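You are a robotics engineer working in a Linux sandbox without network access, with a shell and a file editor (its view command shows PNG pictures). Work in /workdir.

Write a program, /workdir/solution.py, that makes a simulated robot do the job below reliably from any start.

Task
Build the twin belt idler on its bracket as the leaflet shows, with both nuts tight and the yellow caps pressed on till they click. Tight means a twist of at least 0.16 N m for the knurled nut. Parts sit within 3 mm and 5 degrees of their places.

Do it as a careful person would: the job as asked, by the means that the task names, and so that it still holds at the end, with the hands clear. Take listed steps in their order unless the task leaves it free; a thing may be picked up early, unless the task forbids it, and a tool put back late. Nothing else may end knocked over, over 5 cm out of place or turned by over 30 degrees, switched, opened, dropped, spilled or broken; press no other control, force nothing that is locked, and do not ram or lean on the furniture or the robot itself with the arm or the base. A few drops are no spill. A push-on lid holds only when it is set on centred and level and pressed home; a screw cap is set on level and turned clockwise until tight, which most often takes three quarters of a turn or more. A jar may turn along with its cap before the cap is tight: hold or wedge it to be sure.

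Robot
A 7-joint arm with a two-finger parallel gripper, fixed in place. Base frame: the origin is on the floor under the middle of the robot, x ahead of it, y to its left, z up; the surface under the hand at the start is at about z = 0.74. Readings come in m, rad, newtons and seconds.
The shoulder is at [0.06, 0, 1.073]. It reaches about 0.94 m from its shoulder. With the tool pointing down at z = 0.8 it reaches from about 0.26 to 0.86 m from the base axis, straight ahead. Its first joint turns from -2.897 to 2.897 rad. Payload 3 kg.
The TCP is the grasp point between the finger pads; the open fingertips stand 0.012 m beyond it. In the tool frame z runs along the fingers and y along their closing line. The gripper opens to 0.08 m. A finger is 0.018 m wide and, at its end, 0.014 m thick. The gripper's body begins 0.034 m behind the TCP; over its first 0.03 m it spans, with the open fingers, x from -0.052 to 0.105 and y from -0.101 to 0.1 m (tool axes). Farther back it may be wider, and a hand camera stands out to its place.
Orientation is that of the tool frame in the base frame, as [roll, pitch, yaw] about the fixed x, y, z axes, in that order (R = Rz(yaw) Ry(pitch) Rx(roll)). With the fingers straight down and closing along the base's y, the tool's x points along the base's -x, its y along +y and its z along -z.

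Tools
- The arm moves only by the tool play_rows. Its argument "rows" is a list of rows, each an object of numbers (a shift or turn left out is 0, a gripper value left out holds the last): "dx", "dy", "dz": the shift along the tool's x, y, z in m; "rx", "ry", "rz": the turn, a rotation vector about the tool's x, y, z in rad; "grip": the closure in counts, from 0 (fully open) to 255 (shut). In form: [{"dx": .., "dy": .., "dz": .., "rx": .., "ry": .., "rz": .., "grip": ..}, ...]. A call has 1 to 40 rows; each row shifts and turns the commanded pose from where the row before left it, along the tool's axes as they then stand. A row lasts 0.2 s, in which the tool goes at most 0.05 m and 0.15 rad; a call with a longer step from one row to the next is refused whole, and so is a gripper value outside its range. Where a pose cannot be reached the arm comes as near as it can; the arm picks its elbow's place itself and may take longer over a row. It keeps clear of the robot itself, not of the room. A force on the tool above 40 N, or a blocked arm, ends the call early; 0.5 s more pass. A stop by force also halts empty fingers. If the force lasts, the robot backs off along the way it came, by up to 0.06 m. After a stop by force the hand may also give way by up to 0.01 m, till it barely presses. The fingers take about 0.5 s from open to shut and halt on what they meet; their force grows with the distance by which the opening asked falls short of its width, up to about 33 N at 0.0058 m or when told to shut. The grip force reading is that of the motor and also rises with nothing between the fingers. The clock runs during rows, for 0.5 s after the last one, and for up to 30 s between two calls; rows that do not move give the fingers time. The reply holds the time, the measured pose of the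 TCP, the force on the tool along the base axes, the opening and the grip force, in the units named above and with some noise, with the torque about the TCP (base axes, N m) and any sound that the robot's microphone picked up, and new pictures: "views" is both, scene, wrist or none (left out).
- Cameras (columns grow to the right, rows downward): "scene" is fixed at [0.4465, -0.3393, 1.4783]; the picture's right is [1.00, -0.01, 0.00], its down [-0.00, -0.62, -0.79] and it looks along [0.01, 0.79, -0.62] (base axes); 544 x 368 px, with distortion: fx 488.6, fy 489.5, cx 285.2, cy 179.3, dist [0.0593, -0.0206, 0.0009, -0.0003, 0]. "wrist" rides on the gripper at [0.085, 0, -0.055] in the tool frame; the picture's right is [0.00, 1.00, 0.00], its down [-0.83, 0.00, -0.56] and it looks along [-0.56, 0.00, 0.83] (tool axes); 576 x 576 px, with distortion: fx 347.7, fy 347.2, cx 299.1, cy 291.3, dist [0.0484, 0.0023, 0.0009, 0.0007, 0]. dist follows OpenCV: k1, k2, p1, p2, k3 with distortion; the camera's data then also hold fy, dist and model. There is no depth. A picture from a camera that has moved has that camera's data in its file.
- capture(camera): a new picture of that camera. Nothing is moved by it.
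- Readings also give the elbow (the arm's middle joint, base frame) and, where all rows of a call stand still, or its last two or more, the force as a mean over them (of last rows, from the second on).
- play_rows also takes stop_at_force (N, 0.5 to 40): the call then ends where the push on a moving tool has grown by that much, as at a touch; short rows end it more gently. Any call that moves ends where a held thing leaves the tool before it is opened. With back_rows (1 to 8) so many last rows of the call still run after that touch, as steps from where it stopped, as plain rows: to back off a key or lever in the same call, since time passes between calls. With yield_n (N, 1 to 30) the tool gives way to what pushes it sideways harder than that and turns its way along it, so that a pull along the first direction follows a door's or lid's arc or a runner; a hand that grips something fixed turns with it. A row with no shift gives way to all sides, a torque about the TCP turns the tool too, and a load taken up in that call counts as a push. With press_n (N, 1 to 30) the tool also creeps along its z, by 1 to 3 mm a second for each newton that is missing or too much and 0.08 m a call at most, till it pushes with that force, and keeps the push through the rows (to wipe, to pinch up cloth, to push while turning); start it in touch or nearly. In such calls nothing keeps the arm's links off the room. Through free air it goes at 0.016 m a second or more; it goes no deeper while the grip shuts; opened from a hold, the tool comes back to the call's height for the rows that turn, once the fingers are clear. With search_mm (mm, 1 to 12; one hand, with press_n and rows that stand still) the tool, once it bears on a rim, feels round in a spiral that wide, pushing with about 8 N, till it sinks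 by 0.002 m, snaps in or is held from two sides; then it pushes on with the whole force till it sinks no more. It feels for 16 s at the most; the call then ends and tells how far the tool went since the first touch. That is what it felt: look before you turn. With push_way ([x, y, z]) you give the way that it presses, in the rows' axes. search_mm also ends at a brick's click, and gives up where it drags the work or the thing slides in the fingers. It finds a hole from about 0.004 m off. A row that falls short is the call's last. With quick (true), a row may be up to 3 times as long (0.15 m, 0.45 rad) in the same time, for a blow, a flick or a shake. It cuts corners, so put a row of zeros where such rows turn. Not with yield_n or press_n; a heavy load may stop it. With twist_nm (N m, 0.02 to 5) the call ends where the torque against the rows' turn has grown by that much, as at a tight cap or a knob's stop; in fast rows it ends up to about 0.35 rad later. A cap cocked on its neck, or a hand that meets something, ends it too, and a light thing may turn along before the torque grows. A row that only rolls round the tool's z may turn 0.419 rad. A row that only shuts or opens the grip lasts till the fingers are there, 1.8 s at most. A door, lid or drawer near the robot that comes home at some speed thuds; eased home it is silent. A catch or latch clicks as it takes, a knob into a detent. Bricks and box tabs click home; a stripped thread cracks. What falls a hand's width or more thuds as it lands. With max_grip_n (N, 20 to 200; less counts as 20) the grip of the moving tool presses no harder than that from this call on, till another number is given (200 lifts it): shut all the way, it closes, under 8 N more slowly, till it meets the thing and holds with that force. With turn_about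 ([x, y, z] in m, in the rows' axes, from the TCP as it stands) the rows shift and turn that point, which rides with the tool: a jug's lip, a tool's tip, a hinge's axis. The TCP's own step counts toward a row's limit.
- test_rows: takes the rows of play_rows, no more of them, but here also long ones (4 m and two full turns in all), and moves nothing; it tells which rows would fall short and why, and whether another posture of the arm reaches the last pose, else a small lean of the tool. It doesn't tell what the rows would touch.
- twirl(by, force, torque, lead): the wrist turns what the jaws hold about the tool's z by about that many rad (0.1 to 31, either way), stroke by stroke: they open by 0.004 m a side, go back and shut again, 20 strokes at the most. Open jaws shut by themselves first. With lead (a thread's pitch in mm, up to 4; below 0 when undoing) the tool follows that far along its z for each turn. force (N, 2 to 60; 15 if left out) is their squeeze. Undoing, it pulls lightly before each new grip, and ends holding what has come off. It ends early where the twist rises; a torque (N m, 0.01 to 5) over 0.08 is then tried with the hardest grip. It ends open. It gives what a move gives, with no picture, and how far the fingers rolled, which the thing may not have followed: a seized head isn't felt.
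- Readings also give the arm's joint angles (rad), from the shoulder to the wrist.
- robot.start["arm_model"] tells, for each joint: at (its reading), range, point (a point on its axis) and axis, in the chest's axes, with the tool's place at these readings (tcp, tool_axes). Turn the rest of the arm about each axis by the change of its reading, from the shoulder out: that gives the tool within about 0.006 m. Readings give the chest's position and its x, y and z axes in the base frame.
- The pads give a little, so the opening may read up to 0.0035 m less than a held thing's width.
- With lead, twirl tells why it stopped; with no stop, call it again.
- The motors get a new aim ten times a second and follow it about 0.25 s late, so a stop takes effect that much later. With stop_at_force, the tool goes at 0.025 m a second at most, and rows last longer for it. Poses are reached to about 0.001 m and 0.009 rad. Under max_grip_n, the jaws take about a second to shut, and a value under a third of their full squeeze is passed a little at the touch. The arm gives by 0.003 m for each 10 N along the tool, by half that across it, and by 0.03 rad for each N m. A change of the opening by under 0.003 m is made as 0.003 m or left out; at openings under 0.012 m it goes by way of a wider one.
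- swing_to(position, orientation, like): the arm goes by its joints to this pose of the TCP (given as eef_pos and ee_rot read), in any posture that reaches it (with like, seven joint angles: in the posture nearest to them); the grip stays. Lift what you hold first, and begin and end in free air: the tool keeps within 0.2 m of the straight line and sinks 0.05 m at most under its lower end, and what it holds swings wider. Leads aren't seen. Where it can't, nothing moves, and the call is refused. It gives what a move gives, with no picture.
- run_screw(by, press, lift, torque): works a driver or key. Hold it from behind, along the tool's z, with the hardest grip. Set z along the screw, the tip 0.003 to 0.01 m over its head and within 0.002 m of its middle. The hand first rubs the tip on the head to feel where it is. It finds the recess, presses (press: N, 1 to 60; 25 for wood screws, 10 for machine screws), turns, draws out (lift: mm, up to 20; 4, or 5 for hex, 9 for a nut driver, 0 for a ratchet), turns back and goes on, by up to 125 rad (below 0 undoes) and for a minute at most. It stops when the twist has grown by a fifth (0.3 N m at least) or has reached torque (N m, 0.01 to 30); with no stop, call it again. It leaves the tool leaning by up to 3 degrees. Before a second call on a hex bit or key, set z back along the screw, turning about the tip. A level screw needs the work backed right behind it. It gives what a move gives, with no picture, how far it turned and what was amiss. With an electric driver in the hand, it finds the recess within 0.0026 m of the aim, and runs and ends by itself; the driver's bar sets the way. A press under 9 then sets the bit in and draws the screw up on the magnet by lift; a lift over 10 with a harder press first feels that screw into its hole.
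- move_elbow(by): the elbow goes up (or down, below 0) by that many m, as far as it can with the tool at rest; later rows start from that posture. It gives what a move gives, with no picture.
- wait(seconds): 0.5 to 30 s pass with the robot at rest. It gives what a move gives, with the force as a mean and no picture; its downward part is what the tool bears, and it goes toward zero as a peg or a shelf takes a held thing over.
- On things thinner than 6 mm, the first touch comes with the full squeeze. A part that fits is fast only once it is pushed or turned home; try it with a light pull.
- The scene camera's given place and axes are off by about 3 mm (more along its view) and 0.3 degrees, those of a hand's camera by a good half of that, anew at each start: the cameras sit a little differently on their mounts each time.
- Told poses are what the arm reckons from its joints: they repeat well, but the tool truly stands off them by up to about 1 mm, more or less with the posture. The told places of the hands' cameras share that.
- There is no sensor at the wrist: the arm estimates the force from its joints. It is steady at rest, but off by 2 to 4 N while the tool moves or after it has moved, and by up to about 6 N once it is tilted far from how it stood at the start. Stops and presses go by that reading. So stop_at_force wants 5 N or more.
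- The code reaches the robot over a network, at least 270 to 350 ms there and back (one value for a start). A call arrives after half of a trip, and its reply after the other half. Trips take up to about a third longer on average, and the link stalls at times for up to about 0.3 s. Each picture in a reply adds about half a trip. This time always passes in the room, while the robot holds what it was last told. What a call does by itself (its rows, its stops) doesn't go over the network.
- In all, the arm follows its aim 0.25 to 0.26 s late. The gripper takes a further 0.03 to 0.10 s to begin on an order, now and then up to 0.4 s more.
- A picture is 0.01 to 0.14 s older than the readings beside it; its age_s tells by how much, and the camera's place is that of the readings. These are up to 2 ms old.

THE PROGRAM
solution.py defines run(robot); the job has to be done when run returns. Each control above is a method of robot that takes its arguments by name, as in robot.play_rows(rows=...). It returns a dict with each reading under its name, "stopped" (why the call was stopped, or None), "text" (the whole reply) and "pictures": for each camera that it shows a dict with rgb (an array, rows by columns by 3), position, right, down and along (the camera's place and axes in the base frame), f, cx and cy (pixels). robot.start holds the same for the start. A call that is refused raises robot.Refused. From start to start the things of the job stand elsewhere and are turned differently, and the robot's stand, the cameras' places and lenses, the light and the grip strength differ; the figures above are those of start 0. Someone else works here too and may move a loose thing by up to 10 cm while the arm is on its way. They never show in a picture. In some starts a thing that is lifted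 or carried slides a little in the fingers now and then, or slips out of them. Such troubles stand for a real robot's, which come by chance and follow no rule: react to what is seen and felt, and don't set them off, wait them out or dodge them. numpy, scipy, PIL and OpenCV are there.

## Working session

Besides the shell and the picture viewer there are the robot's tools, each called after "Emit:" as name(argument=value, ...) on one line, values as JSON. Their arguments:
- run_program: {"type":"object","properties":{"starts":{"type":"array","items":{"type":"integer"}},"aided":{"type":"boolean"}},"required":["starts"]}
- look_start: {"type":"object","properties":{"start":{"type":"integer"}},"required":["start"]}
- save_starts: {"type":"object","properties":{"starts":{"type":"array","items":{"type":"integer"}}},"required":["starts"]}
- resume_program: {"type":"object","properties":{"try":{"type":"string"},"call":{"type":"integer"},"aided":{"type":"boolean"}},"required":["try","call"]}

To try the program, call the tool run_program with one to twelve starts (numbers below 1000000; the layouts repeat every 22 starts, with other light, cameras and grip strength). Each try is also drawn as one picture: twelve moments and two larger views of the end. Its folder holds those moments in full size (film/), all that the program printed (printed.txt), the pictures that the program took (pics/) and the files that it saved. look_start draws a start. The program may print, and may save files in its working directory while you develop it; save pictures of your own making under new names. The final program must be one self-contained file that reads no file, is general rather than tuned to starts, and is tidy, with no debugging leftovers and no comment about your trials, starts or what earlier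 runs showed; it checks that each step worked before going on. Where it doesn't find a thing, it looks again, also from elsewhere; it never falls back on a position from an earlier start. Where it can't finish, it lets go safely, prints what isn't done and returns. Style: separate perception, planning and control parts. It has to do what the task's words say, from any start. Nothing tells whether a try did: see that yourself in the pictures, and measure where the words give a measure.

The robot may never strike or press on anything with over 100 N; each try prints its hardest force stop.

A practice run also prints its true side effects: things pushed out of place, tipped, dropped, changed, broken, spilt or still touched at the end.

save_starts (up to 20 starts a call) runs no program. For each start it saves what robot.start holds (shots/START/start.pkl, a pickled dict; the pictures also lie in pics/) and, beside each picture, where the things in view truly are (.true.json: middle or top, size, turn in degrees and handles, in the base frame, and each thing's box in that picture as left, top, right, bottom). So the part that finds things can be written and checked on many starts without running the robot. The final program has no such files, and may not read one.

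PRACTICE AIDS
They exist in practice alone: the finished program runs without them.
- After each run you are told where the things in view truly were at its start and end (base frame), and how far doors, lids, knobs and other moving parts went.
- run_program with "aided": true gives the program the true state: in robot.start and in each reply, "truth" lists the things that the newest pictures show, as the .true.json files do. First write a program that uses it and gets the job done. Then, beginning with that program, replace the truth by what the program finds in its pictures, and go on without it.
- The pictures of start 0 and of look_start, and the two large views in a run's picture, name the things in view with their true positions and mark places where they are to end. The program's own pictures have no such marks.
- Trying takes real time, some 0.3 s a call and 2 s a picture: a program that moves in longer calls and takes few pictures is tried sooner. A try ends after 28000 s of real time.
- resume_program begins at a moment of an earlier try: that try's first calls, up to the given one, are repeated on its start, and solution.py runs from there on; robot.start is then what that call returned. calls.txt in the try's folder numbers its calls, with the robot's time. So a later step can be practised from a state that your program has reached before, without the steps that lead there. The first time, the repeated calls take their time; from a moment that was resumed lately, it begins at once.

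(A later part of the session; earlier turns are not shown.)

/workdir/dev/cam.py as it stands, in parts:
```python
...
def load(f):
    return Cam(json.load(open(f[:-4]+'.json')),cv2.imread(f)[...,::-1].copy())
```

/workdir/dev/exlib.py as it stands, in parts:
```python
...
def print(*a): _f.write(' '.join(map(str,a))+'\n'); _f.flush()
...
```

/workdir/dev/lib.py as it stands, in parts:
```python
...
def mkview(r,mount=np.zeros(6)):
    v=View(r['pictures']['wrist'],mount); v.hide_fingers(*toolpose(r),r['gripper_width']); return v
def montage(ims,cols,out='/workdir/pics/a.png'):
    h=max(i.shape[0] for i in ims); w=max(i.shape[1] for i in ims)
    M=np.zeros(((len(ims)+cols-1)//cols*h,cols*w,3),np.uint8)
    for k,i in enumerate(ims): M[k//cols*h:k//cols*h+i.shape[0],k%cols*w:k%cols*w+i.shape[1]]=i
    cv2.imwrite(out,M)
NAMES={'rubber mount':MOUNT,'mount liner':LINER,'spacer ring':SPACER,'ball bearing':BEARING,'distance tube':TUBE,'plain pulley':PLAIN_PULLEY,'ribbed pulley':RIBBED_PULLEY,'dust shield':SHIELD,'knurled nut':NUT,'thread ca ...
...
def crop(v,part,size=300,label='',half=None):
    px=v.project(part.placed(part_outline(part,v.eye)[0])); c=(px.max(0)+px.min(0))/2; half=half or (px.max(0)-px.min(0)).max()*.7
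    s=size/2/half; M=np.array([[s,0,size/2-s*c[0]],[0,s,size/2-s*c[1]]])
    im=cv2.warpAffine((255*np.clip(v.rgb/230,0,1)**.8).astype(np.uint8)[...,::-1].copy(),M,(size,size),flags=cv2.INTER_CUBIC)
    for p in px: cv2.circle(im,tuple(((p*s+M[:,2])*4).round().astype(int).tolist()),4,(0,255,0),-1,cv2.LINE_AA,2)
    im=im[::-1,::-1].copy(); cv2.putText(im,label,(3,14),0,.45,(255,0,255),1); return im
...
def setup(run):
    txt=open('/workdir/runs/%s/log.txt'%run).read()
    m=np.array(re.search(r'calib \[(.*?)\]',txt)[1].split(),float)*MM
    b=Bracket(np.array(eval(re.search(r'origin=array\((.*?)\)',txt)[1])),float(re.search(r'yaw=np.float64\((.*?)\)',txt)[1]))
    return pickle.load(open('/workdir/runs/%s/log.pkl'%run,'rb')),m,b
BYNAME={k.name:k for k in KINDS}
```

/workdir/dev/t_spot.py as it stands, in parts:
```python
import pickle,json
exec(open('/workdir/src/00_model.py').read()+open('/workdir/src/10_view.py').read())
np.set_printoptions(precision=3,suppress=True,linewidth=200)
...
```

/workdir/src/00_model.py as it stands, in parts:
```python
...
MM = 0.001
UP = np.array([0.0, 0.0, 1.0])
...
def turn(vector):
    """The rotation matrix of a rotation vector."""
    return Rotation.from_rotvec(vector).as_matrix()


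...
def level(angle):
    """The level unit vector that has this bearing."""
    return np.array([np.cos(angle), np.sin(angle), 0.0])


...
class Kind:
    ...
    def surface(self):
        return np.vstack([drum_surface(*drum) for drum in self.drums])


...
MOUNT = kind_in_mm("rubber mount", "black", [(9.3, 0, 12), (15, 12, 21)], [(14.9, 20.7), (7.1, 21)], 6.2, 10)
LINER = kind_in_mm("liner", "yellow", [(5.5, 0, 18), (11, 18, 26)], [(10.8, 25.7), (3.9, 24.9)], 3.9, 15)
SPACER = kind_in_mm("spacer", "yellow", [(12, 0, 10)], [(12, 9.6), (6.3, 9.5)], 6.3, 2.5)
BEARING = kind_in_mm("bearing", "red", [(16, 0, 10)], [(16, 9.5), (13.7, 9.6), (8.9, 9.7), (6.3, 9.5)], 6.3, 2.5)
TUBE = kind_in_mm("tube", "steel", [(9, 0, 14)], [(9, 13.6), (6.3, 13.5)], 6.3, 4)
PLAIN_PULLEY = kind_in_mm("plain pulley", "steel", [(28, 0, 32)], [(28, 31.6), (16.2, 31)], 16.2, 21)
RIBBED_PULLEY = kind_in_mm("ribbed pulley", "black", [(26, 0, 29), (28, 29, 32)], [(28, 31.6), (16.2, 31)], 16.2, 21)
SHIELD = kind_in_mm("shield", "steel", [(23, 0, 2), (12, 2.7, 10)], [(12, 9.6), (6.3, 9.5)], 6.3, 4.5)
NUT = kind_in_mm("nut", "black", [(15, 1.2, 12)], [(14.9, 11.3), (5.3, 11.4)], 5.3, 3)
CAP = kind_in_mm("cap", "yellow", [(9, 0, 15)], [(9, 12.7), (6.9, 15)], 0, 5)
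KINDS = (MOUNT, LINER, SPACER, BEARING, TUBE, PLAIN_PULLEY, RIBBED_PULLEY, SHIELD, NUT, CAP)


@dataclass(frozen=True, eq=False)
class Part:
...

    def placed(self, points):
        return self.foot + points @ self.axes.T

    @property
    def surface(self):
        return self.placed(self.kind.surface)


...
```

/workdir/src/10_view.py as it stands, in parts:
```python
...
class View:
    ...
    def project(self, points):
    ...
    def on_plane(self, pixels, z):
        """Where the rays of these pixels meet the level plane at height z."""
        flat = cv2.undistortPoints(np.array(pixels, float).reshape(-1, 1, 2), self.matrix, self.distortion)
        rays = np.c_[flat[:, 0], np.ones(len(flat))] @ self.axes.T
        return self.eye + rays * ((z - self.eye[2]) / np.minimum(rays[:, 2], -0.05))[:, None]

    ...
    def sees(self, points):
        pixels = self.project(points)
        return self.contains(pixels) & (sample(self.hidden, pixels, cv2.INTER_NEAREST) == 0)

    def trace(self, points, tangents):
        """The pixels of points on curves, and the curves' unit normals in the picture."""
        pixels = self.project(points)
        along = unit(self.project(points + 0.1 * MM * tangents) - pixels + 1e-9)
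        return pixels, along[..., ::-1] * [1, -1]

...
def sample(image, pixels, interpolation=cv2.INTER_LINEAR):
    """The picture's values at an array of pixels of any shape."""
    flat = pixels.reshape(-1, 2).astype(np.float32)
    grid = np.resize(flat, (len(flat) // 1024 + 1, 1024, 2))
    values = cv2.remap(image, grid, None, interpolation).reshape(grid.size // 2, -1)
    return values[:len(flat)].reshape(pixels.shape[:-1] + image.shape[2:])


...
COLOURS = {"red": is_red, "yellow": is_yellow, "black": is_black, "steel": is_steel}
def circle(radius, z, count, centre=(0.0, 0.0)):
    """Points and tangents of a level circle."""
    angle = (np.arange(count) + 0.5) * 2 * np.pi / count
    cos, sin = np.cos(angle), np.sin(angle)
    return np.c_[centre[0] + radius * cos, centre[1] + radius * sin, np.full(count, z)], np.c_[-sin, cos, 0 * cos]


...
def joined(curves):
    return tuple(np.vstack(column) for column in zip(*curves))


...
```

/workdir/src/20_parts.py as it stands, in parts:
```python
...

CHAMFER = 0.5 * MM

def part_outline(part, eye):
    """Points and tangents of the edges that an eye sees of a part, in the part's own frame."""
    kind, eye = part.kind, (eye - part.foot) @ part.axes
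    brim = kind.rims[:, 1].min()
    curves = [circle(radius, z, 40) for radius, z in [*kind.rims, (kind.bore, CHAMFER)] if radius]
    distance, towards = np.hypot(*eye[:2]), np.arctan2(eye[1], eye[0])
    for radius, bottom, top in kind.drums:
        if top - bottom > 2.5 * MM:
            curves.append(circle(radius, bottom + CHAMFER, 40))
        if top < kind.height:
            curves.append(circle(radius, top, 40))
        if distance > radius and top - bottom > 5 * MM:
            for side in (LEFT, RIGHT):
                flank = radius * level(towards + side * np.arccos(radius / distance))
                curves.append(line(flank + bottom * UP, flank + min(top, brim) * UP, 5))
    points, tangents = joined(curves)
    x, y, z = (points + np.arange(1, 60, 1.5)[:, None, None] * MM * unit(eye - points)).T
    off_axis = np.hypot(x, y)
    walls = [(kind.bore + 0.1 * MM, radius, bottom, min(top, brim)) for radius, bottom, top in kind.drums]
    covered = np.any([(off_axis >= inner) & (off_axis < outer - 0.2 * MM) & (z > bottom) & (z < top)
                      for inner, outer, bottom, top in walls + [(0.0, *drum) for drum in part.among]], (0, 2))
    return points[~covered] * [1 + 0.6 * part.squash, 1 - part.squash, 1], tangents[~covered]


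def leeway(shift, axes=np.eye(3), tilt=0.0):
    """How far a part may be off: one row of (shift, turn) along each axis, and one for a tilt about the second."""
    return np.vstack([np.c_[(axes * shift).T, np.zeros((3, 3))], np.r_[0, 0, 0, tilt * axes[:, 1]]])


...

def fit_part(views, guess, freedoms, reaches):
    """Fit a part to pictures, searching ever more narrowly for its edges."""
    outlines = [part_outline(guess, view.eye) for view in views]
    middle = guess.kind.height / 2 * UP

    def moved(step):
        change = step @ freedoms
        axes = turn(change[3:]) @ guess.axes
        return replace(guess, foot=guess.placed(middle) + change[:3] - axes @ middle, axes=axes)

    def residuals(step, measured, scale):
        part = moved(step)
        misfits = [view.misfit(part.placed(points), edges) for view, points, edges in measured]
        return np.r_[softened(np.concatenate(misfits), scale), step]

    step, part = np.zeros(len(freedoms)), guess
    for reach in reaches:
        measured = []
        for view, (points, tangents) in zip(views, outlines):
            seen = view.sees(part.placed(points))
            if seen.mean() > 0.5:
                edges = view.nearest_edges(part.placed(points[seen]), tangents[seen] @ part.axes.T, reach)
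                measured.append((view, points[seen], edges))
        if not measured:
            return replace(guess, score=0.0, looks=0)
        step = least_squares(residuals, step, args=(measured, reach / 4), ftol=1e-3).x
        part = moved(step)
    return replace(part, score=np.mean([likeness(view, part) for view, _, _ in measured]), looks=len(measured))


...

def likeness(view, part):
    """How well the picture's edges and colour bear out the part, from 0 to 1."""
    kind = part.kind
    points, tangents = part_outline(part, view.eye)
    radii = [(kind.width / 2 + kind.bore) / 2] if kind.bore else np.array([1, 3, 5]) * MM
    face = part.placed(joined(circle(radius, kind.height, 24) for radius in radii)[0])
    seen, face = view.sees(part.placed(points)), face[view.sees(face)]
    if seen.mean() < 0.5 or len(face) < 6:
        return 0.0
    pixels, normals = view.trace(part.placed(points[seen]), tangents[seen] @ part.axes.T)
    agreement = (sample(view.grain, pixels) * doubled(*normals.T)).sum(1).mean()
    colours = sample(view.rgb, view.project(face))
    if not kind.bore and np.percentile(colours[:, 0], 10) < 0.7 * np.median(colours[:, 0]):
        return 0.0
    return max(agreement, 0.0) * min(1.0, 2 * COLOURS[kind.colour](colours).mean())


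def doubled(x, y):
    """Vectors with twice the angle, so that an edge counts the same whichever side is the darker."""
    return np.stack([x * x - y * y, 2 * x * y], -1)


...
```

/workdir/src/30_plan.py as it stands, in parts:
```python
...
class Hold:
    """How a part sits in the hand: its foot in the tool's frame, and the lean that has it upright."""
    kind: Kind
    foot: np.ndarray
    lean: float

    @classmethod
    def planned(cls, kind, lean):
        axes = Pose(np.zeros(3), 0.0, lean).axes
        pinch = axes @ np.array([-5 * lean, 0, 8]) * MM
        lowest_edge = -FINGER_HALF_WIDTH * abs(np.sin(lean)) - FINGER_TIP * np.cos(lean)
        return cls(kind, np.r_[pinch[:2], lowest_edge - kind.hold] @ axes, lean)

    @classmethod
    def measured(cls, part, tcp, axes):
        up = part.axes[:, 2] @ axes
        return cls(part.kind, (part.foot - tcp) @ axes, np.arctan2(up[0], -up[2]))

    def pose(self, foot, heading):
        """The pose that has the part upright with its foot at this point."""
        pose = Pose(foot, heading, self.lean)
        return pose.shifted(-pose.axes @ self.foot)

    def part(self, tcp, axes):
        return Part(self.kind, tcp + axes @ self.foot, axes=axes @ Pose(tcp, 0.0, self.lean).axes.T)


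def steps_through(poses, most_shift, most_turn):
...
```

View /workdir/pics/a.png

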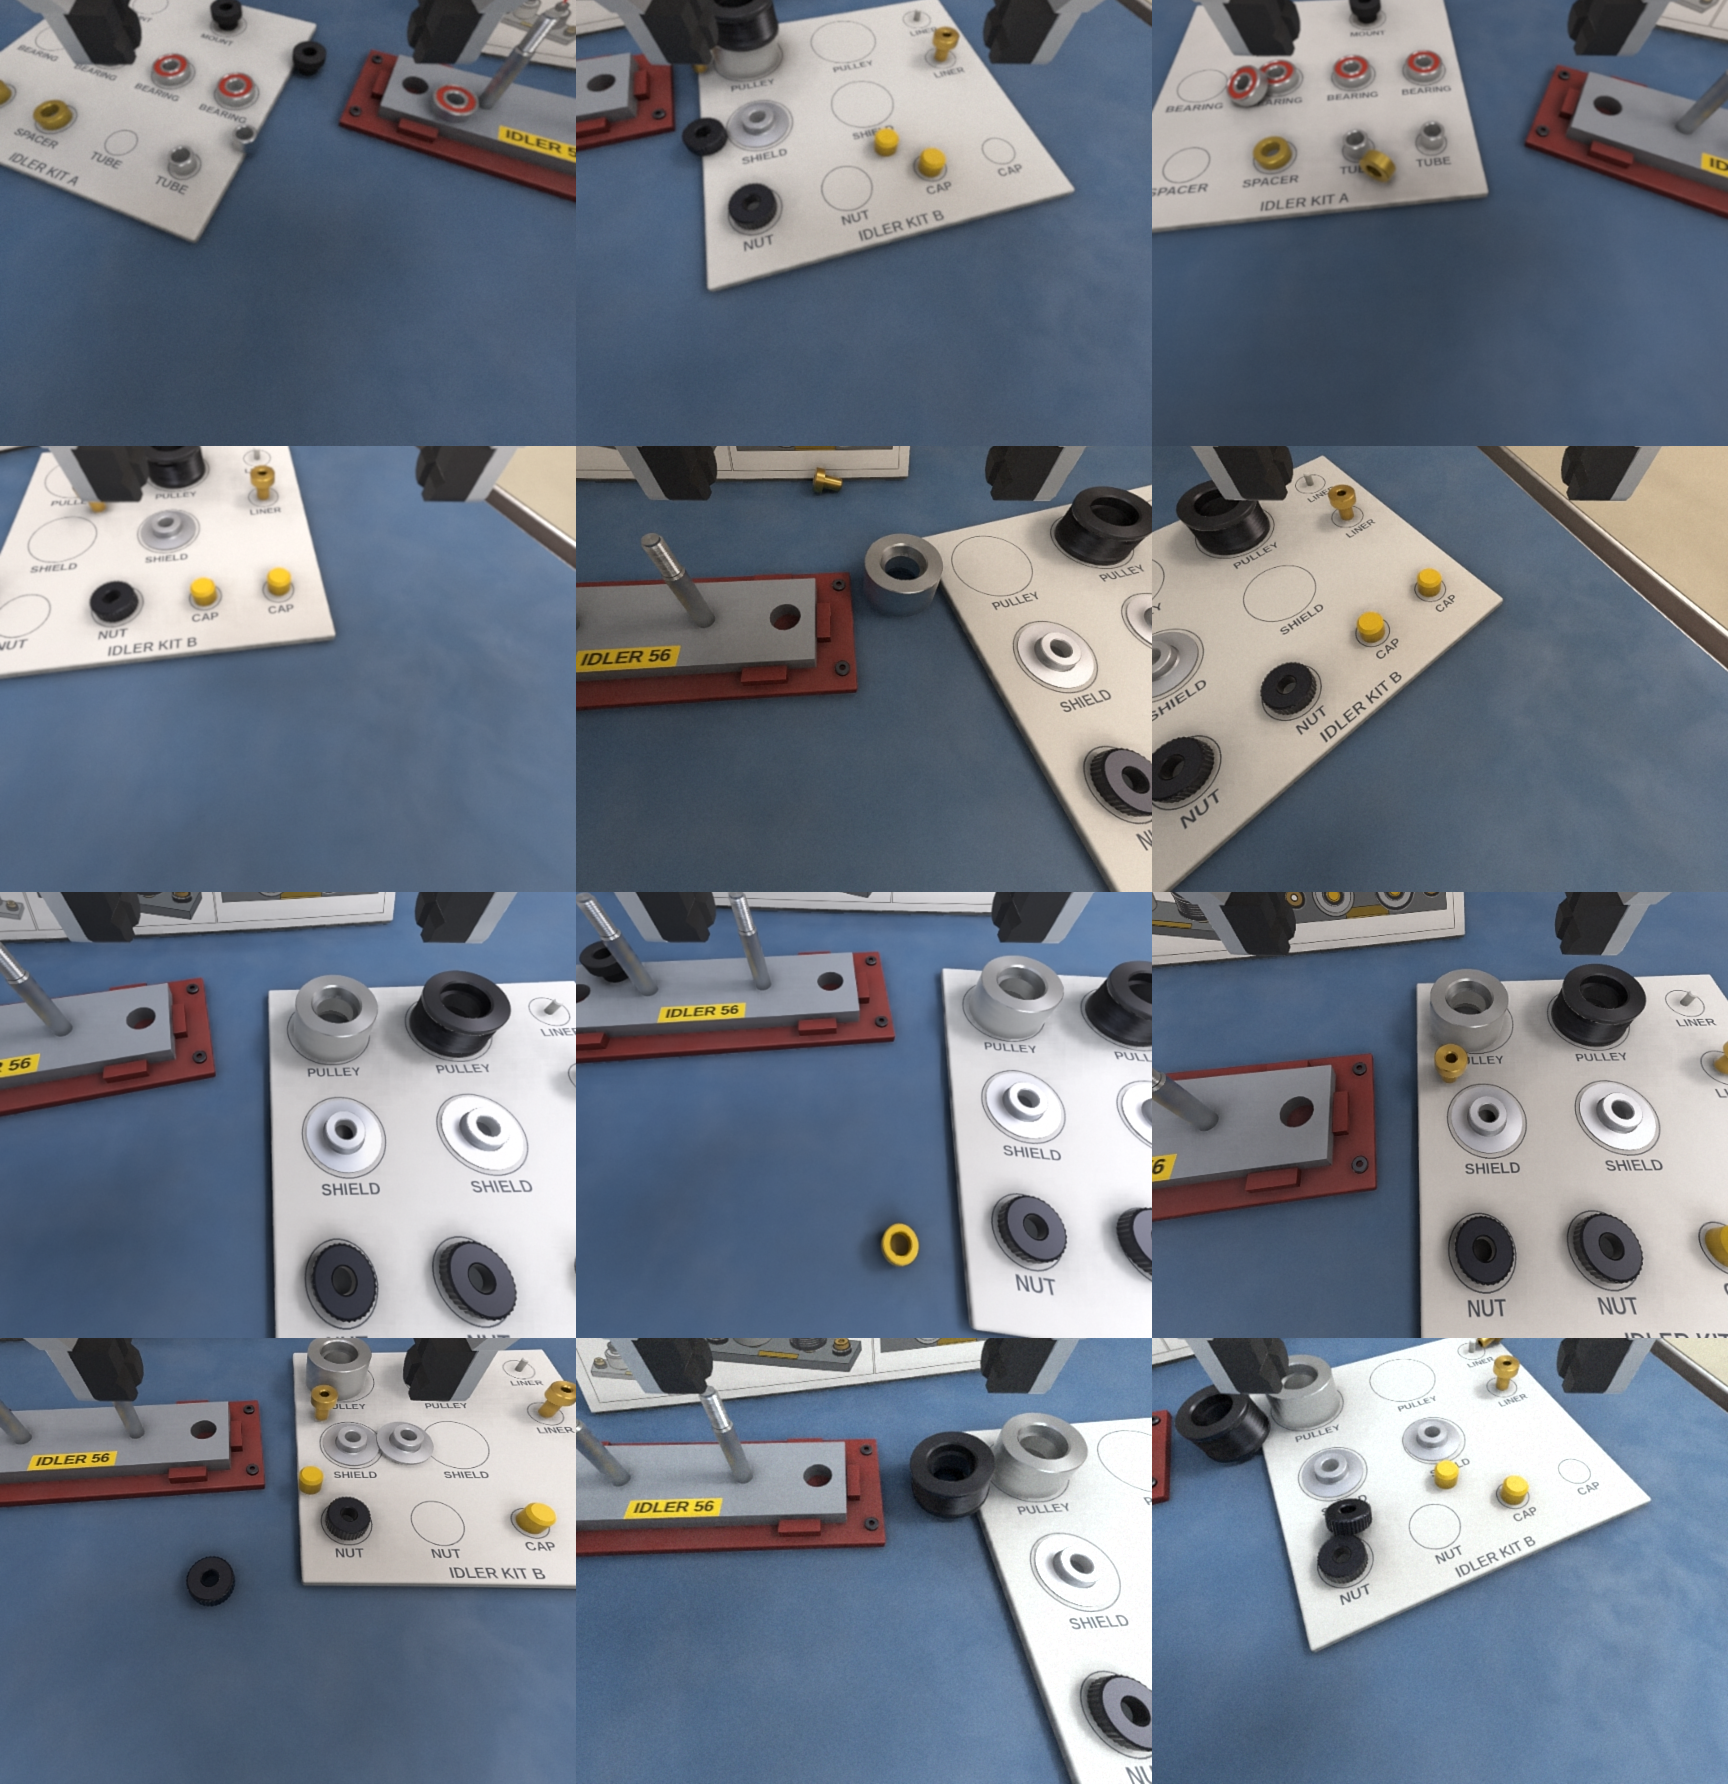

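```bash
cd /workdir && python3 - <<'E'
p='src/00_model.py'; s=open(p).read()
s=s.replace('''KINDS = (MOUNT, LINER, SPACER, BEARING, TUBE, PLAIN_PULLEY, RIBBED_PULLEY, SHIELD, NUT, CAP)
''','''KINDS = (MOUNT, LINER, SPACER, BEARING, TUBE, PLAIN_PULLEY, RIBBED_PULLEY, SHIELD, NUT, CAP)
REVERSIBLE = (SPACER, BEARING, TUBE, PLAIN_PULLEY, NUT)     # the same either way up
''')
s=s.replace('''    def placed(self, points):
        return self.foot + points @ self.axes.T
''','''    @classmethod
    def around(cls, kind, middle, axis):
        """The part that has its middle there and its top towards axis."""
        axes = Rotation.align_vectors([axis], [UP])[0].as_matrix()
        return cls(kind, middle - kind.height / 2 * axis, axes=axes)

    def placed(self, points):
        return self.foot + points @ self.axes.T

    @property
    def middle(self):
        return self.placed(self.kind.height / 2 * UP)

    @property
    def axis(self):
        return self.axes[:, 2]

    @property
    def tilt(self):
        return np.arccos(np.clip(self.axis[2], -1, 1))
''')
s=s.replace("axes = Rotation.align_vectors([axis], [UP])[0].as_matrix()","axes = turn(np.arccos(np.clip(axis[2], -1, 1)) * level(np.arctan2(axis[1], axis[0]) + np.pi / 2))")
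open(p,'w').write(s)

p='src/20_parts.py'; s=open(p).read()
s=s.replace('''    curves = [circle(radius, z, 40) for radius, z in [*kind.rims, (kind.bore, CHAMFER)] if radius]
''','''    if kind in REVERSIBLE and eye[2] < 0:
        points, tangents = part_outline(Part(kind, np.zeros(3)), kind.height * UP - eye)
        return kind.height * UP - points, tangents
    curves = [circle(radius, z, 40) for radius, z in [*kind.rims, (kind.bore or CAP_SOCKET, CHAMFER)]]
''').replace("CHAMFER = 0.5 * MM","CHAMFER, CAP_SOCKET = 0.5 * MM, 5.3 * MM")
a=s.index('def leeway'); b=s.index('def fit_part')
s=s[:a]+'''def leeway(shifts, tilts=(0.0, 0.0), axes=np.eye(3)):
    """How far a part may be off, as rows of (shift, turn): in mm along the axes, and about the first two."""
    return np.block([[(axes * shifts * MM).T, np.zeros((3, 3))], [np.zeros((2, 3)), (axes[:, :2] * tilts).T]])


ON_ITS_FLOOR, ANYHOW = leeway((3, 3, 0.3)), leeway((3, 3, 3), (0.2, 0.2))


def shifts_along(ways, reach, pitch=0.3 * MM):
    """A grid of shifts along one or two ways."""
    return np.array(list(product(np.arange(-reach, reach, pitch), repeat=len(ways)))) @ ways


def agreement(view, part, shifts):
    """For each shift of the part, how well the picture's edges agree with its outline, from -1 to 1."""
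    points, tangents = part_outline(part, view.eye)
    seen = view.sees(part.placed(points))
    if seen.mean() < 0.5:
        return np.zeros(len(shifts))
    points, tangents = part.placed(points[seen]), tangents[seen] @ part.axes.T
    expected = doubled(*view.trace(points, tangents)[1].T)
    return (sample(view.grain, view.project(points + shifts[:, None])) * expected).sum(2).mean(1)


def best_shifted(views, part, shifts):
    """The part at the shift that agrees best with the pictures; small shifts are preferred."""
    scores, lengths = np.mean([agreement(view, part, shifts) for view in views], 0), np.linalg.norm(shifts, axis=1)
    best = np.argmax(scores - 0.1 * lengths / lengths.max())
    return replace(part, foot=part.foot + shifts[best], score=scores[best])


'''+s[b:]
a=s.index('def likeness'); b=s.index('def doubled')
s=s[:a]+'''def likeness(view, part):
    """How well the picture's edges and colour bear out the part, from 0 to 1."""
    kind, from_above = part.kind, (view.eye - part.foot) @ part.axis > 0
    radii = [(kind.width / 2 + kind.bore) / 2] if kind.bore else np.array([1, 3, 5]) * MM
    height = kind.height if from_above or kind not in REVERSIBLE else 0
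    face = part.placed(joined(circle(radius, height, 24) for radius in radii)[0])
    if view.sees(face).sum() < 6:
        return 0.0
    colours = sample(view.rgb, view.project(face[view.sees(face)]))
    if from_above and not kind.bore and np.percentile(colours[:, 0], 10) < 0.7 * np.median(colours[:, 0]):
        return 0.0
    return max(agreement(view, part, np.zeros((1, 3)))[0], 0.0) * min(1.0, 2 * COLOURS[kind.colour](colours).mean())


'''+s[b:]
s+='''

# ----- parts that have strayed -----------------------------------------------

def directions(count):
    """Unit vectors spread evenly over the sphere, from straight up to straight down."""
    return [np.sqrt(1 - z * z) * level(2.39996 * i) + z * UP for i, z in enumerate(np.linspace(1, -1, count))]


def explain(view, parts):
    """Take the edges of known parts out of what the picture offers for matching."""
    known = np.zeros_like(view.hidden)
    for part in parts:
        points, tangents = part_outline(part, view.eye)
        dashes = [view.project(part.placed(points + end * part.kind.radius * tangents)) for end in (-0.08, 0.08)]
        cv2.polylines(known, np.stack(dashes, 1).round().astype(np.int32), False, 1, 3)
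    view.grain[known > 0] = 0


def spot_strays(view, kind, z):
    """Ways for the part to lie with its middle at height z, matched tile by tile against the picture; best first."""
    tile, guesses = 96, []
    grain, colour = cv2.GaussianBlur(view.grain, (0, 0), 1.0), COLOURS[kind.colour](view.rgb).astype(np.float32)
    for centre in product(*(range(tile // 2, size, tile) for size in view.rgb.shape[1::-1])):
        middle = view.on_plane([centre], z)[0]
        if np.linalg.norm(middle - view.eye) > 0.5:
            continue
        half = int(abs(view.project(middle + kind.radius * np.array(directions(20))) - centre).max() * 1.6) + 2
        window = np.dstack(np.meshgrid(*[np.arange(tile + 2 * half) - tile // 2 - half] * 2)) + centre
        patch = sample(grain, window) * (sample(view.hidden, window) == 0)[..., None]
        coloured = np.minimum(1, 8 * cv2.blur(sample(colour, window), (half, half))[half:-half, half:-half])
        for axis in directions(140)[:76 if kind in REVERSIBLE else None] if coloured.max() > 0.5 else ():
            part = Part.around(kind, middle, axis)
            points, tangents = part_outline(part, view.eye)
            pixels, normals = view.trace(part.placed(points), tangents @ part.axes.T)
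            stencil = np.zeros((2 * half + 1, 2 * half + 1, 2), np.float32)
            cells = np.clip((pixels - centre).round().astype(int) + half, 0, 2 * half)
            np.add.at(stencil, tuple(cells.T[::-1]), doubled(*normals.T) / len(points))
            _, score, _, peak = cv2.minMaxLoc(cv2.matchTemplate(patch, stencil, cv2.TM_CCORR) * coloured)
            guesses.append((score, window[peak[1] + half, peak[0] + half], axis))
    guesses.sort(key=lambda guess: -guess[0])
    return [Part.around(kind, view.on_plane([pixel], z)[0], axis) for _, pixel, axis in guesses[:40]]


def find_stray(views, kind, table_z, may_lie):
    """The best match in the pictures for a part that may lie in any way and at any height."""
    guesses = []
    for view in views:
        for guess in spot_strays(view, kind, table_z + 20 * MM):
            ray = view.eye - guess.middle
            guesses.append(best_shifted(views, guess, np.outer(np.arange(-17, 65, 1.5) * MM, ray / ray[2])))
    guesses = sorted((guess for guess in guesses if may_lie(guess.middle)), key=lambda guess: -guess.score)
    fits = [fit_part(views, fit_part(views, guess, ANYHOW, (3,)), ANYHOW, (2, 2)) for guess in guesses[:12]]
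    fits = [part for part in fits if part.looks > 1 and part.surface[:, 2].min() > table_z - 3 * MM]
    return max(fits, key=lambda part: part.score, default=None)
'''
open(p,'w').write(s)
E
cat > dev/t_stray.py <<'E'
from lib import *
from multiprocessing import Pool
cv2.setNumThreads(1)
def one(s):
    run='021_start%d'%s; L,m,b=setup(run); D=[r for r in L if r.get('tags',{}).get('kind')=='drop']; ims=[]; out=''
    loose=[Part(BYNAME[n],f) for n,f in pickle.load(open('runs/%s/loose.pkl'%run,'rb'))]
    H=[r['tags'] for r in L if r.get('tags',{}).get('kind')=='hover']
    for i in range(0,len(D),3):
        k=BYNAME[D[i]['tags']['name']]; h=[t for t in H if t['name']==k.name][-1]
        loose=[p for p in loose if np.linalg.norm(p.foot-h['foot'])>.006 or p.kind is not k]
        V=[mkview(r,m) for r in D[i:i+3]]; t0=time.process_time()
        for v in V: explain(v,loose)
        p=find_stray(V,k,b.table_z,lambda q:True); dt=time.process_time()-t0
        T=[t for r in D[i:i+3] for t in r['truth'] if NAMES.get(t['name']) is k and not any(q.kind is k and np.linalg.norm(q.middle-t['centre'])<.007 for q in loose)]
        tr='true %s tilt %s'%(T[0]['centre'],T[0]['tilt']) if T else 'no truth'
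        if p is None: out+='%d %s none %s\n'%(s,k.name,tr); continue
        err=np.linalg.norm(p.middle-T[0]['centre'])*1e3 if T else -1
        if p.score<.6 or p.tilt>.08 or err>1.5: out+='%d %-13s %.1fs score %.2f n%d tilt %3.0f err %.1f %s\n'%(s,k.name,dt,p.score,p.looks,np.degrees(p.tilt),err,tr)
        ims.append(crop(V[1],p,170,'%d %s %.2f'%(s,k.name[-6:],p.score)))
        if p.score>.45: loose.append(p)
    return out,ims
with Pool(2) as P: R=P.map(one,(1,2,3,5,6,7))
print(''.join(r[0] for r in R)); montage(sum((r[1] for r in R),[]),9)
E
time python3 dev/t_stray.py
```

```text
1 bearing       8.1s score 0.77 n3 tilt   5 err 0.9 true [0.432, 0.595, 0.767] tilt 0
1 tube          8.2s score 0.65 n3 tilt  11 err 2.4 true [0.278, 0.629, 0.755] tilt 0
1 ribbed pulley none true [0.646, 0.416, 0.795] tilt 0
1 shield        31.3s score 0.66 n3 tilt 141 err 2.4 true [0.477, 0.564, 0.767] tilt 0
1 nut           12.3s score 0.49 n3 tilt  72 err -1.0 no truth
1 cap           8.8s score 0.97 n3 tilt 116 err -1.0 no truth
2 rubber mount  25.4s score 0.81 n3 tilt 177 err 0.7 true [0.488, 0.548, 0.772] tilt 180
2 liner         10.5s score 0.54 n3 tilt  78 err 173.2 true [0.692, 0.38, 0.761] tilt 0
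2 spacer        5.4s score 0.67 n3 tilt  91 err 0.4 true [0.242, 0.631, 0.76] tilt 90
2 bearing       5.9s score 0.60 n3 tilt  34 err 1.0 true [0.163, 0.741, 0.759] tilt 25
2 tube          9.3s score 0.72 n3 tilt  23 err 2.3 true [0.288, 0.647, 0.755] tilt 0
2 plain pulley  23.4s score 0.19 n3 tilt  91 err 0.7 true [0.614, 0.543, 0.768] tilt 90
2 shield        31.3s score 0.68 n3 tilt 146 err 164.6 true [0.518, 0.529, 0.774] tilt 5
2 nut           13.2s score 0.52 n3 tilt  69 err -1.0 no truth
3 rubber mount  29.2s score 0.82 n3 tilt   2 err 2.5 true [0.431, 0.624, 0.772] tilt 0
3 liner         10.1s score 0.50 n2 tilt 118 err 166.9 true [0.653, 0.48, 0.749] tilt 73
3 tube          14.8s score 0.63 n3 tilt  51 err 141.5 true [0.361, 0.595, 0.749] tilt 90
3 shield        44.3s score 0.81 n3 tilt 177 err 2.0 true [0.447, 0.562, 0.767] tilt 180
5 liner         8.4s score 0.45 n3 tilt 107 err 12.3 true [0.679, 0.209, 0.749] tilt 73
5 plain pulley  27.0s score 0.65 n3 tilt   1 err 2.1 true [0.709, -0.18, 0.764] tilt 0
5 shield        39.7s score 0.76 n3 tilt 116 err 244.6 true [0.614, -0.247, 0.753] tilt 0
5 nut           8.1s score 0.80 n3 tilt   7 err -1.0 no truth
5 cap           9.3s score 0.96 n3 tilt 180 err -1.0 no truth
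6 liner         11.5s score 0.49 n3 tilt 119 err 187.1 true [0.64, 0.436, 0.761] tilt 0
6 bearing       7.8s score 0.52 n3 tilt  29 err 0.4 true [0.203, 0.73, 0.76] tilt 29
6 cap           9.8s score 0.97 n3 tilt 119 err -1.0 no truth
7 liner         11.4s score 0.41 n2 tilt 130 err 211.0 true [0.829, 0.273, 0.757] tilt 73
7 spacer        3.0s score 0.31 n3 tilt  56 err 10.7 true [0.191, 0.673, 0.76] tilt 90
7 ribbed pulley 43.5s score 0.02 n3 tilt 141 err 203.5 true [0.621, 0.424, 0.761] tilt 11
7 shield        41.0s score 0.68 n3 tilt 163 err 1.2 true [0.683, 0.272, 0.753] tilt 0
7 nut           8.7s score 0.75 n3 tilt  45 err -1.0 no truth
7 cap           7.2s score 0.93 n2 tilt  65 err -1.0 no truth

real	7m33.475s
user	14m27.920s
sys	0m0.599s
```

View /workdir/pics/a.png

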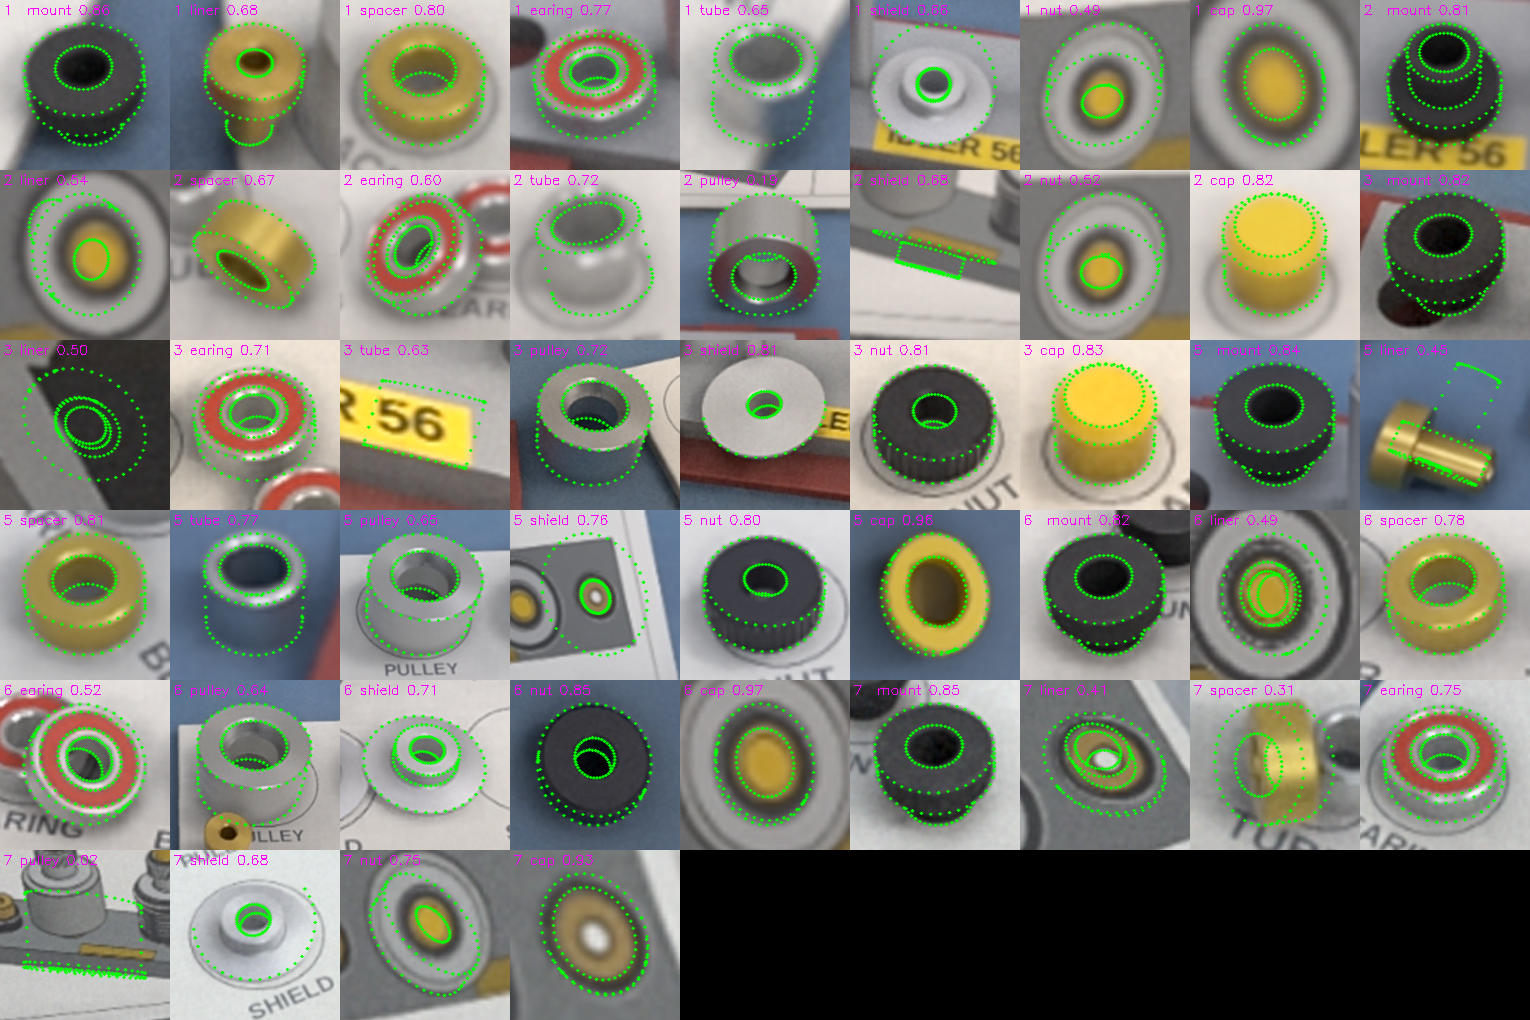

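```bash
cd /workdir && wc -l src/*.py && cat src/00_model.py
```

```text
  228 src/00_model.py
  228 src/10_view.py
  264 src/20_parts.py
  191 src/30_plan.py
  113 src/40_arm.py
  263 src/50_job.py
 1287 total
"""Build the twin belt idler on its bracket, in the order of the leaflet.

The file has five parts: the model (what the things and the hand measure),
perception, planning, control, and the job that ties them together.
Lengths are in metres and angles in radians.
"""
from dataclasses import dataclass, field, replace
from functools import cached_property
from itertools import product

import cv2
import numpy as np
from scipy.optimize import least_squares
from scipy.spatial.transform import Rotation

# =============================================================================
# Model
# =============================================================================

MM = 0.001
UP = np.array([0.0, 0.0, 1.0])
ROUGH_TABLE_Z = 0.74
CARD_HEIGHT = 8 * MM

# The bracket's frame: origin in the middle of the plate's top, x away from the
# label, y to the left of someone who reads it.
PLATE_HEIGHT = 22 * MM
PLATE_HALF = np.array([32, 114.1]) * MM
FIXTURE_HALF = np.array([52, 134]) * MM
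HOLE_Y, HOLE_RADIUS = 94 * MM, 10.2 * MM
STUD_Y, STUD_RADIUS, STUD_TOP = 42 * MM, 6 * MM, 76 * MM
LEFT, RIGHT = 1, -1


def unit(v):
    return v / np.linalg.norm(v, axis=-1, keepdims=True)


def turn(vector):
    """The rotation matrix of a rotation vector."""
    return Rotation.from_rotvec(vector).as_matrix()


def wrap(angle):
    return (angle + np.pi) % (2 * np.pi) - np.pi


def level(angle):
    """The level unit vector that has this bearing."""
    return np.array([np.cos(angle), np.sin(angle), 0.0])


@dataclass(frozen=True)
class Bracket:
    origin: np.ndarray
    yaw: float

    def point(self, x, y, z=0.0):
        return self.origin + turn(self.yaw * UP) @ [x, y, z]

    @property
    def table_z(self):
        return self.origin[2] - PLATE_HEIGHT


@dataclass(frozen=True, eq=False)
class Kind:
    """A kind of round part, standing the right way up."""
    name: str
    colour: str
    drums: np.ndarray   # (radius, bottom, top) of each cylinder it is made of, from the foot up
    rims: np.ndarray    # (radius, height) of each circle that shows on its top, the outermost first
    bore: float         # radius of the hole in its top
    hold: float         # height of the fingers' lowest edge above its foot

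    @property
    def height(self):
        return self.drums[-1, 2]

    @property
    def radius(self):
        return self.drums[:, 0].max()

    @property
    def width(self):
        """Its width where it is gripped."""
        return 2 * self.drums[-1, 0]

    @cached_property
    def surface(self):
        return np.vstack([drum_surface(*drum) for drum in self.drums])


def drum_surface(radius, bottom, top):
    """Points all over a cylinder's side and top."""
    rings = [(radius, z) for z in np.linspace(bottom, top, 2 + int((top - bottom) / (6 * MM)))]
    rings += [(inner, top) for inner in np.arange(radius - 5 * MM, 0, -5 * MM)]
    return np.array([r * level(angle) + z * UP for r, z in rings for angle in np.arange(16) * np.pi / 8])


def kind_in_mm(name, colour, drums, rims, bore, hold):
    return Kind(name, colour, np.array(drums) * MM, np.array(rims) * MM, bore * MM, hold * MM)


MOUNT = kind_in_mm("rubber mount", "black", [(9.3, 0, 12), (15, 12, 21)], [(14.9, 20.7), (7.1, 21)], 6.2, 10)
LINER = kind_in_mm("liner", "yellow", [(5.5, 0, 18), (11, 18, 26)], [(10.8, 25.7), (3.9, 24.9)], 3.9, 15)
SPACER = kind_in_mm("spacer", "yellow", [(12, 0, 10)], [(12, 9.6), (6.3, 9.5)], 6.3, 2.5)
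BEARING = kind_in_mm("bearing", "red", [(16, 0, 10)], [(16, 9.5), (13.7, 9.6), (8.9, 9.7), (6.3, 9.5)], 6.3, 2.5)
TUBE = kind_in_mm("tube", "steel", [(9, 0, 14)], [(9, 13.6), (6.3, 13.5)], 6.3, 4)
PLAIN_PULLEY = kind_in_mm("plain pulley", "steel", [(28, 0, 32)], [(28, 31.6), (16.2, 31)], 16.2, 21)
RIBBED_PULLEY = kind_in_mm("ribbed pulley", "black", [(26, 0, 29), (28, 29, 32)], [(28, 31.6), (16.2, 31)], 16.2, 21)
SHIELD = kind_in_mm("shield", "steel", [(23, 0, 2), (12, 2.7, 10)], [(12, 9.6), (6.3, 9.5)], 6.3, 4.5)
NUT = kind_in_mm("nut", "black", [(15, 1.2, 12)], [(14.9, 11.3), (5.3, 11.4)], 5.3, 3)
CAP = kind_in_mm("cap", "yellow", [(9, 0, 15)], [(9, 12.7), (6.9, 15)], 0, 5)
KINDS = (MOUNT, LINER, SPACER, BEARING, TUBE, PLAIN_PULLEY, RIBBED_PULLEY, SHIELD, NUT, CAP)
REVERSIBLE = (SPACER, BEARING, TUBE, PLAIN_PULLEY, NUT)     # the same either way up


@dataclass(frozen=True, eq=False)
class Part:
    kind: Kind
    foot: np.ndarray    # the middle of its underside
    score: float = 1.0  # how well pictures bear it out
    looks: int = 0      # how many pictures show it
    axes: np.ndarray = field(default_factory=lambda: np.eye(3))
    among: tuple = ()   # drums on the same axis that hide some of it
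    squash: float = 0.0  # the share by which a grip narrows it along its y

    @classmethod
    def around(cls, kind, middle, axis):
        """The part that has its middle there and its top towards axis."""
        axes = turn(np.arccos(np.clip(axis[2], -1, 1)) * level(np.arctan2(axis[1], axis[0]) + np.pi / 2))
        return cls(kind, middle - kind.height / 2 * axis, axes=axes)

    def placed(self, points):
        return self.foot + points @ self.axes.T

    @property
    def middle(self):
        return self.placed(self.kind.height / 2 * UP)

    @property
    def axis(self):
        return self.axes[:, 2]

    @property
    def tilt(self):
        return np.arccos(np.clip(self.axis[2], -1, 1))

    @property
    def surface(self):
        return self.placed(self.kind.surface)


@dataclass(frozen=True)
class Step:
    """A part and its seat on the bracket."""
    kind: Kind
    y: float
    seat: float         # height of its foot above the plate once it is fitted
    entry: float        # height at which its foot meets the stud or the hole

    def __str__(self):
        return f"{'left' if self.y > 0 else 'right'} {self.kind.name}"


# The leaflet's steps.
STEPS = [Step(kind, side * y, seat * MM, entry * MM) for left, right, y, seat, entry in [
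    (MOUNT, MOUNT, HOLE_Y, -12, 0), (LINER, LINER, HOLE_Y, -9, 9),
    (SPACER, SPACER, STUD_Y, 0, 76), (BEARING, BEARING, STUD_Y, 10, 76), (TUBE, TUBE, STUD_Y, 20, 76),
    (PLAIN_PULLEY, RIBBED_PULLEY, STUD_Y, 11, 76), (BEARING, BEARING, STUD_Y, 34, 76),
    (SHIELD, SHIELD, STUD_Y, 44, 76), (NUT, NUT, STUD_Y, 54.5, 76), (CAP, CAP, STUD_Y, 66.5, 76),
] for kind, side in ((left, LEFT), (right, RIGHT))]
THREAD_START, THREAD_ANGLE, THREAD_LEAD, TIGHT = 64.6 * MM, 12 * np.pi, 1.5 * MM / (2 * np.pi), 0.16

LEAFLET_WIDTH, LEAFLET_HEIGHT, LEAFLET_SLOPE = 0.43, 0.28, 0.33


@dataclass(frozen=True)
class Leaflet:
    foot: np.ndarray    # the middle of its lower edge
    yaw: float          # the bearing it leans back to


SHOULDER = np.array([0.06, 0.0, 1.073])
FULL_OPENING, FINGER_TIP, FINGER_HALF_WIDTH = 80 * MM, 12 * MM, 9 * MM


def bearing(point):
    """The bearing of a point from the shoulder."""
    return np.arctan2(point[1] - SHOULDER[1], point[0] - SHOULDER[0])


def finger_boxes(opening):
    """Both fingers as (low corner, high corner) boxes in the tool's frame."""
    one = np.array([[(-9, 0, -6), (9, 15, 12)], [(-10, 6, -15), (10, 22, -6)], [(-10, 10, -34), (10, 28, -15)]]) * MM
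    one = one + [0, opening / 2, 0]
    return np.vstack([one, np.sort(one * [1, -1, 1], axis=1)])


# The gripper's body in two tiers, its plug, the camera, the camera's stalk and the wrist.
BODY_BOXES = np.array([[(-23, -101, -60), (23, 101, -34)], [(-32, -104, -100), (32, 104, -60)],
                       [(-53, -16, -81), (-29, 16, -44)], [(73, -13, -84), (110, 13, -49)],
                       [(30, -8, -100), (80, 8, -66)], [(-50, -50, -300), (50, 50, -100)]]) * MM


@dataclass(frozen=True)
class Pose:
    """A pose of the hand with its closing line level.

    heading is the bearing of the camera's side of the hand, counted on past a
    full turn as the wrist winds up; a positive lean lifts that side.
    """
    tcp: np.ndarray
    heading: float
    lean: float = 0.0

    @property
    def axes(self):
        return turn(self.heading * UP) @ turn([0, -self.lean, 0]) @ np.diag([1.0, -1.0, -1.0])

    def shifted(self, by):
        return replace(self, tcp=self.tcp + by)

    def at_height(self, z):
        return replace(self, tcp=np.r_[self.tcp[:2], z])
```

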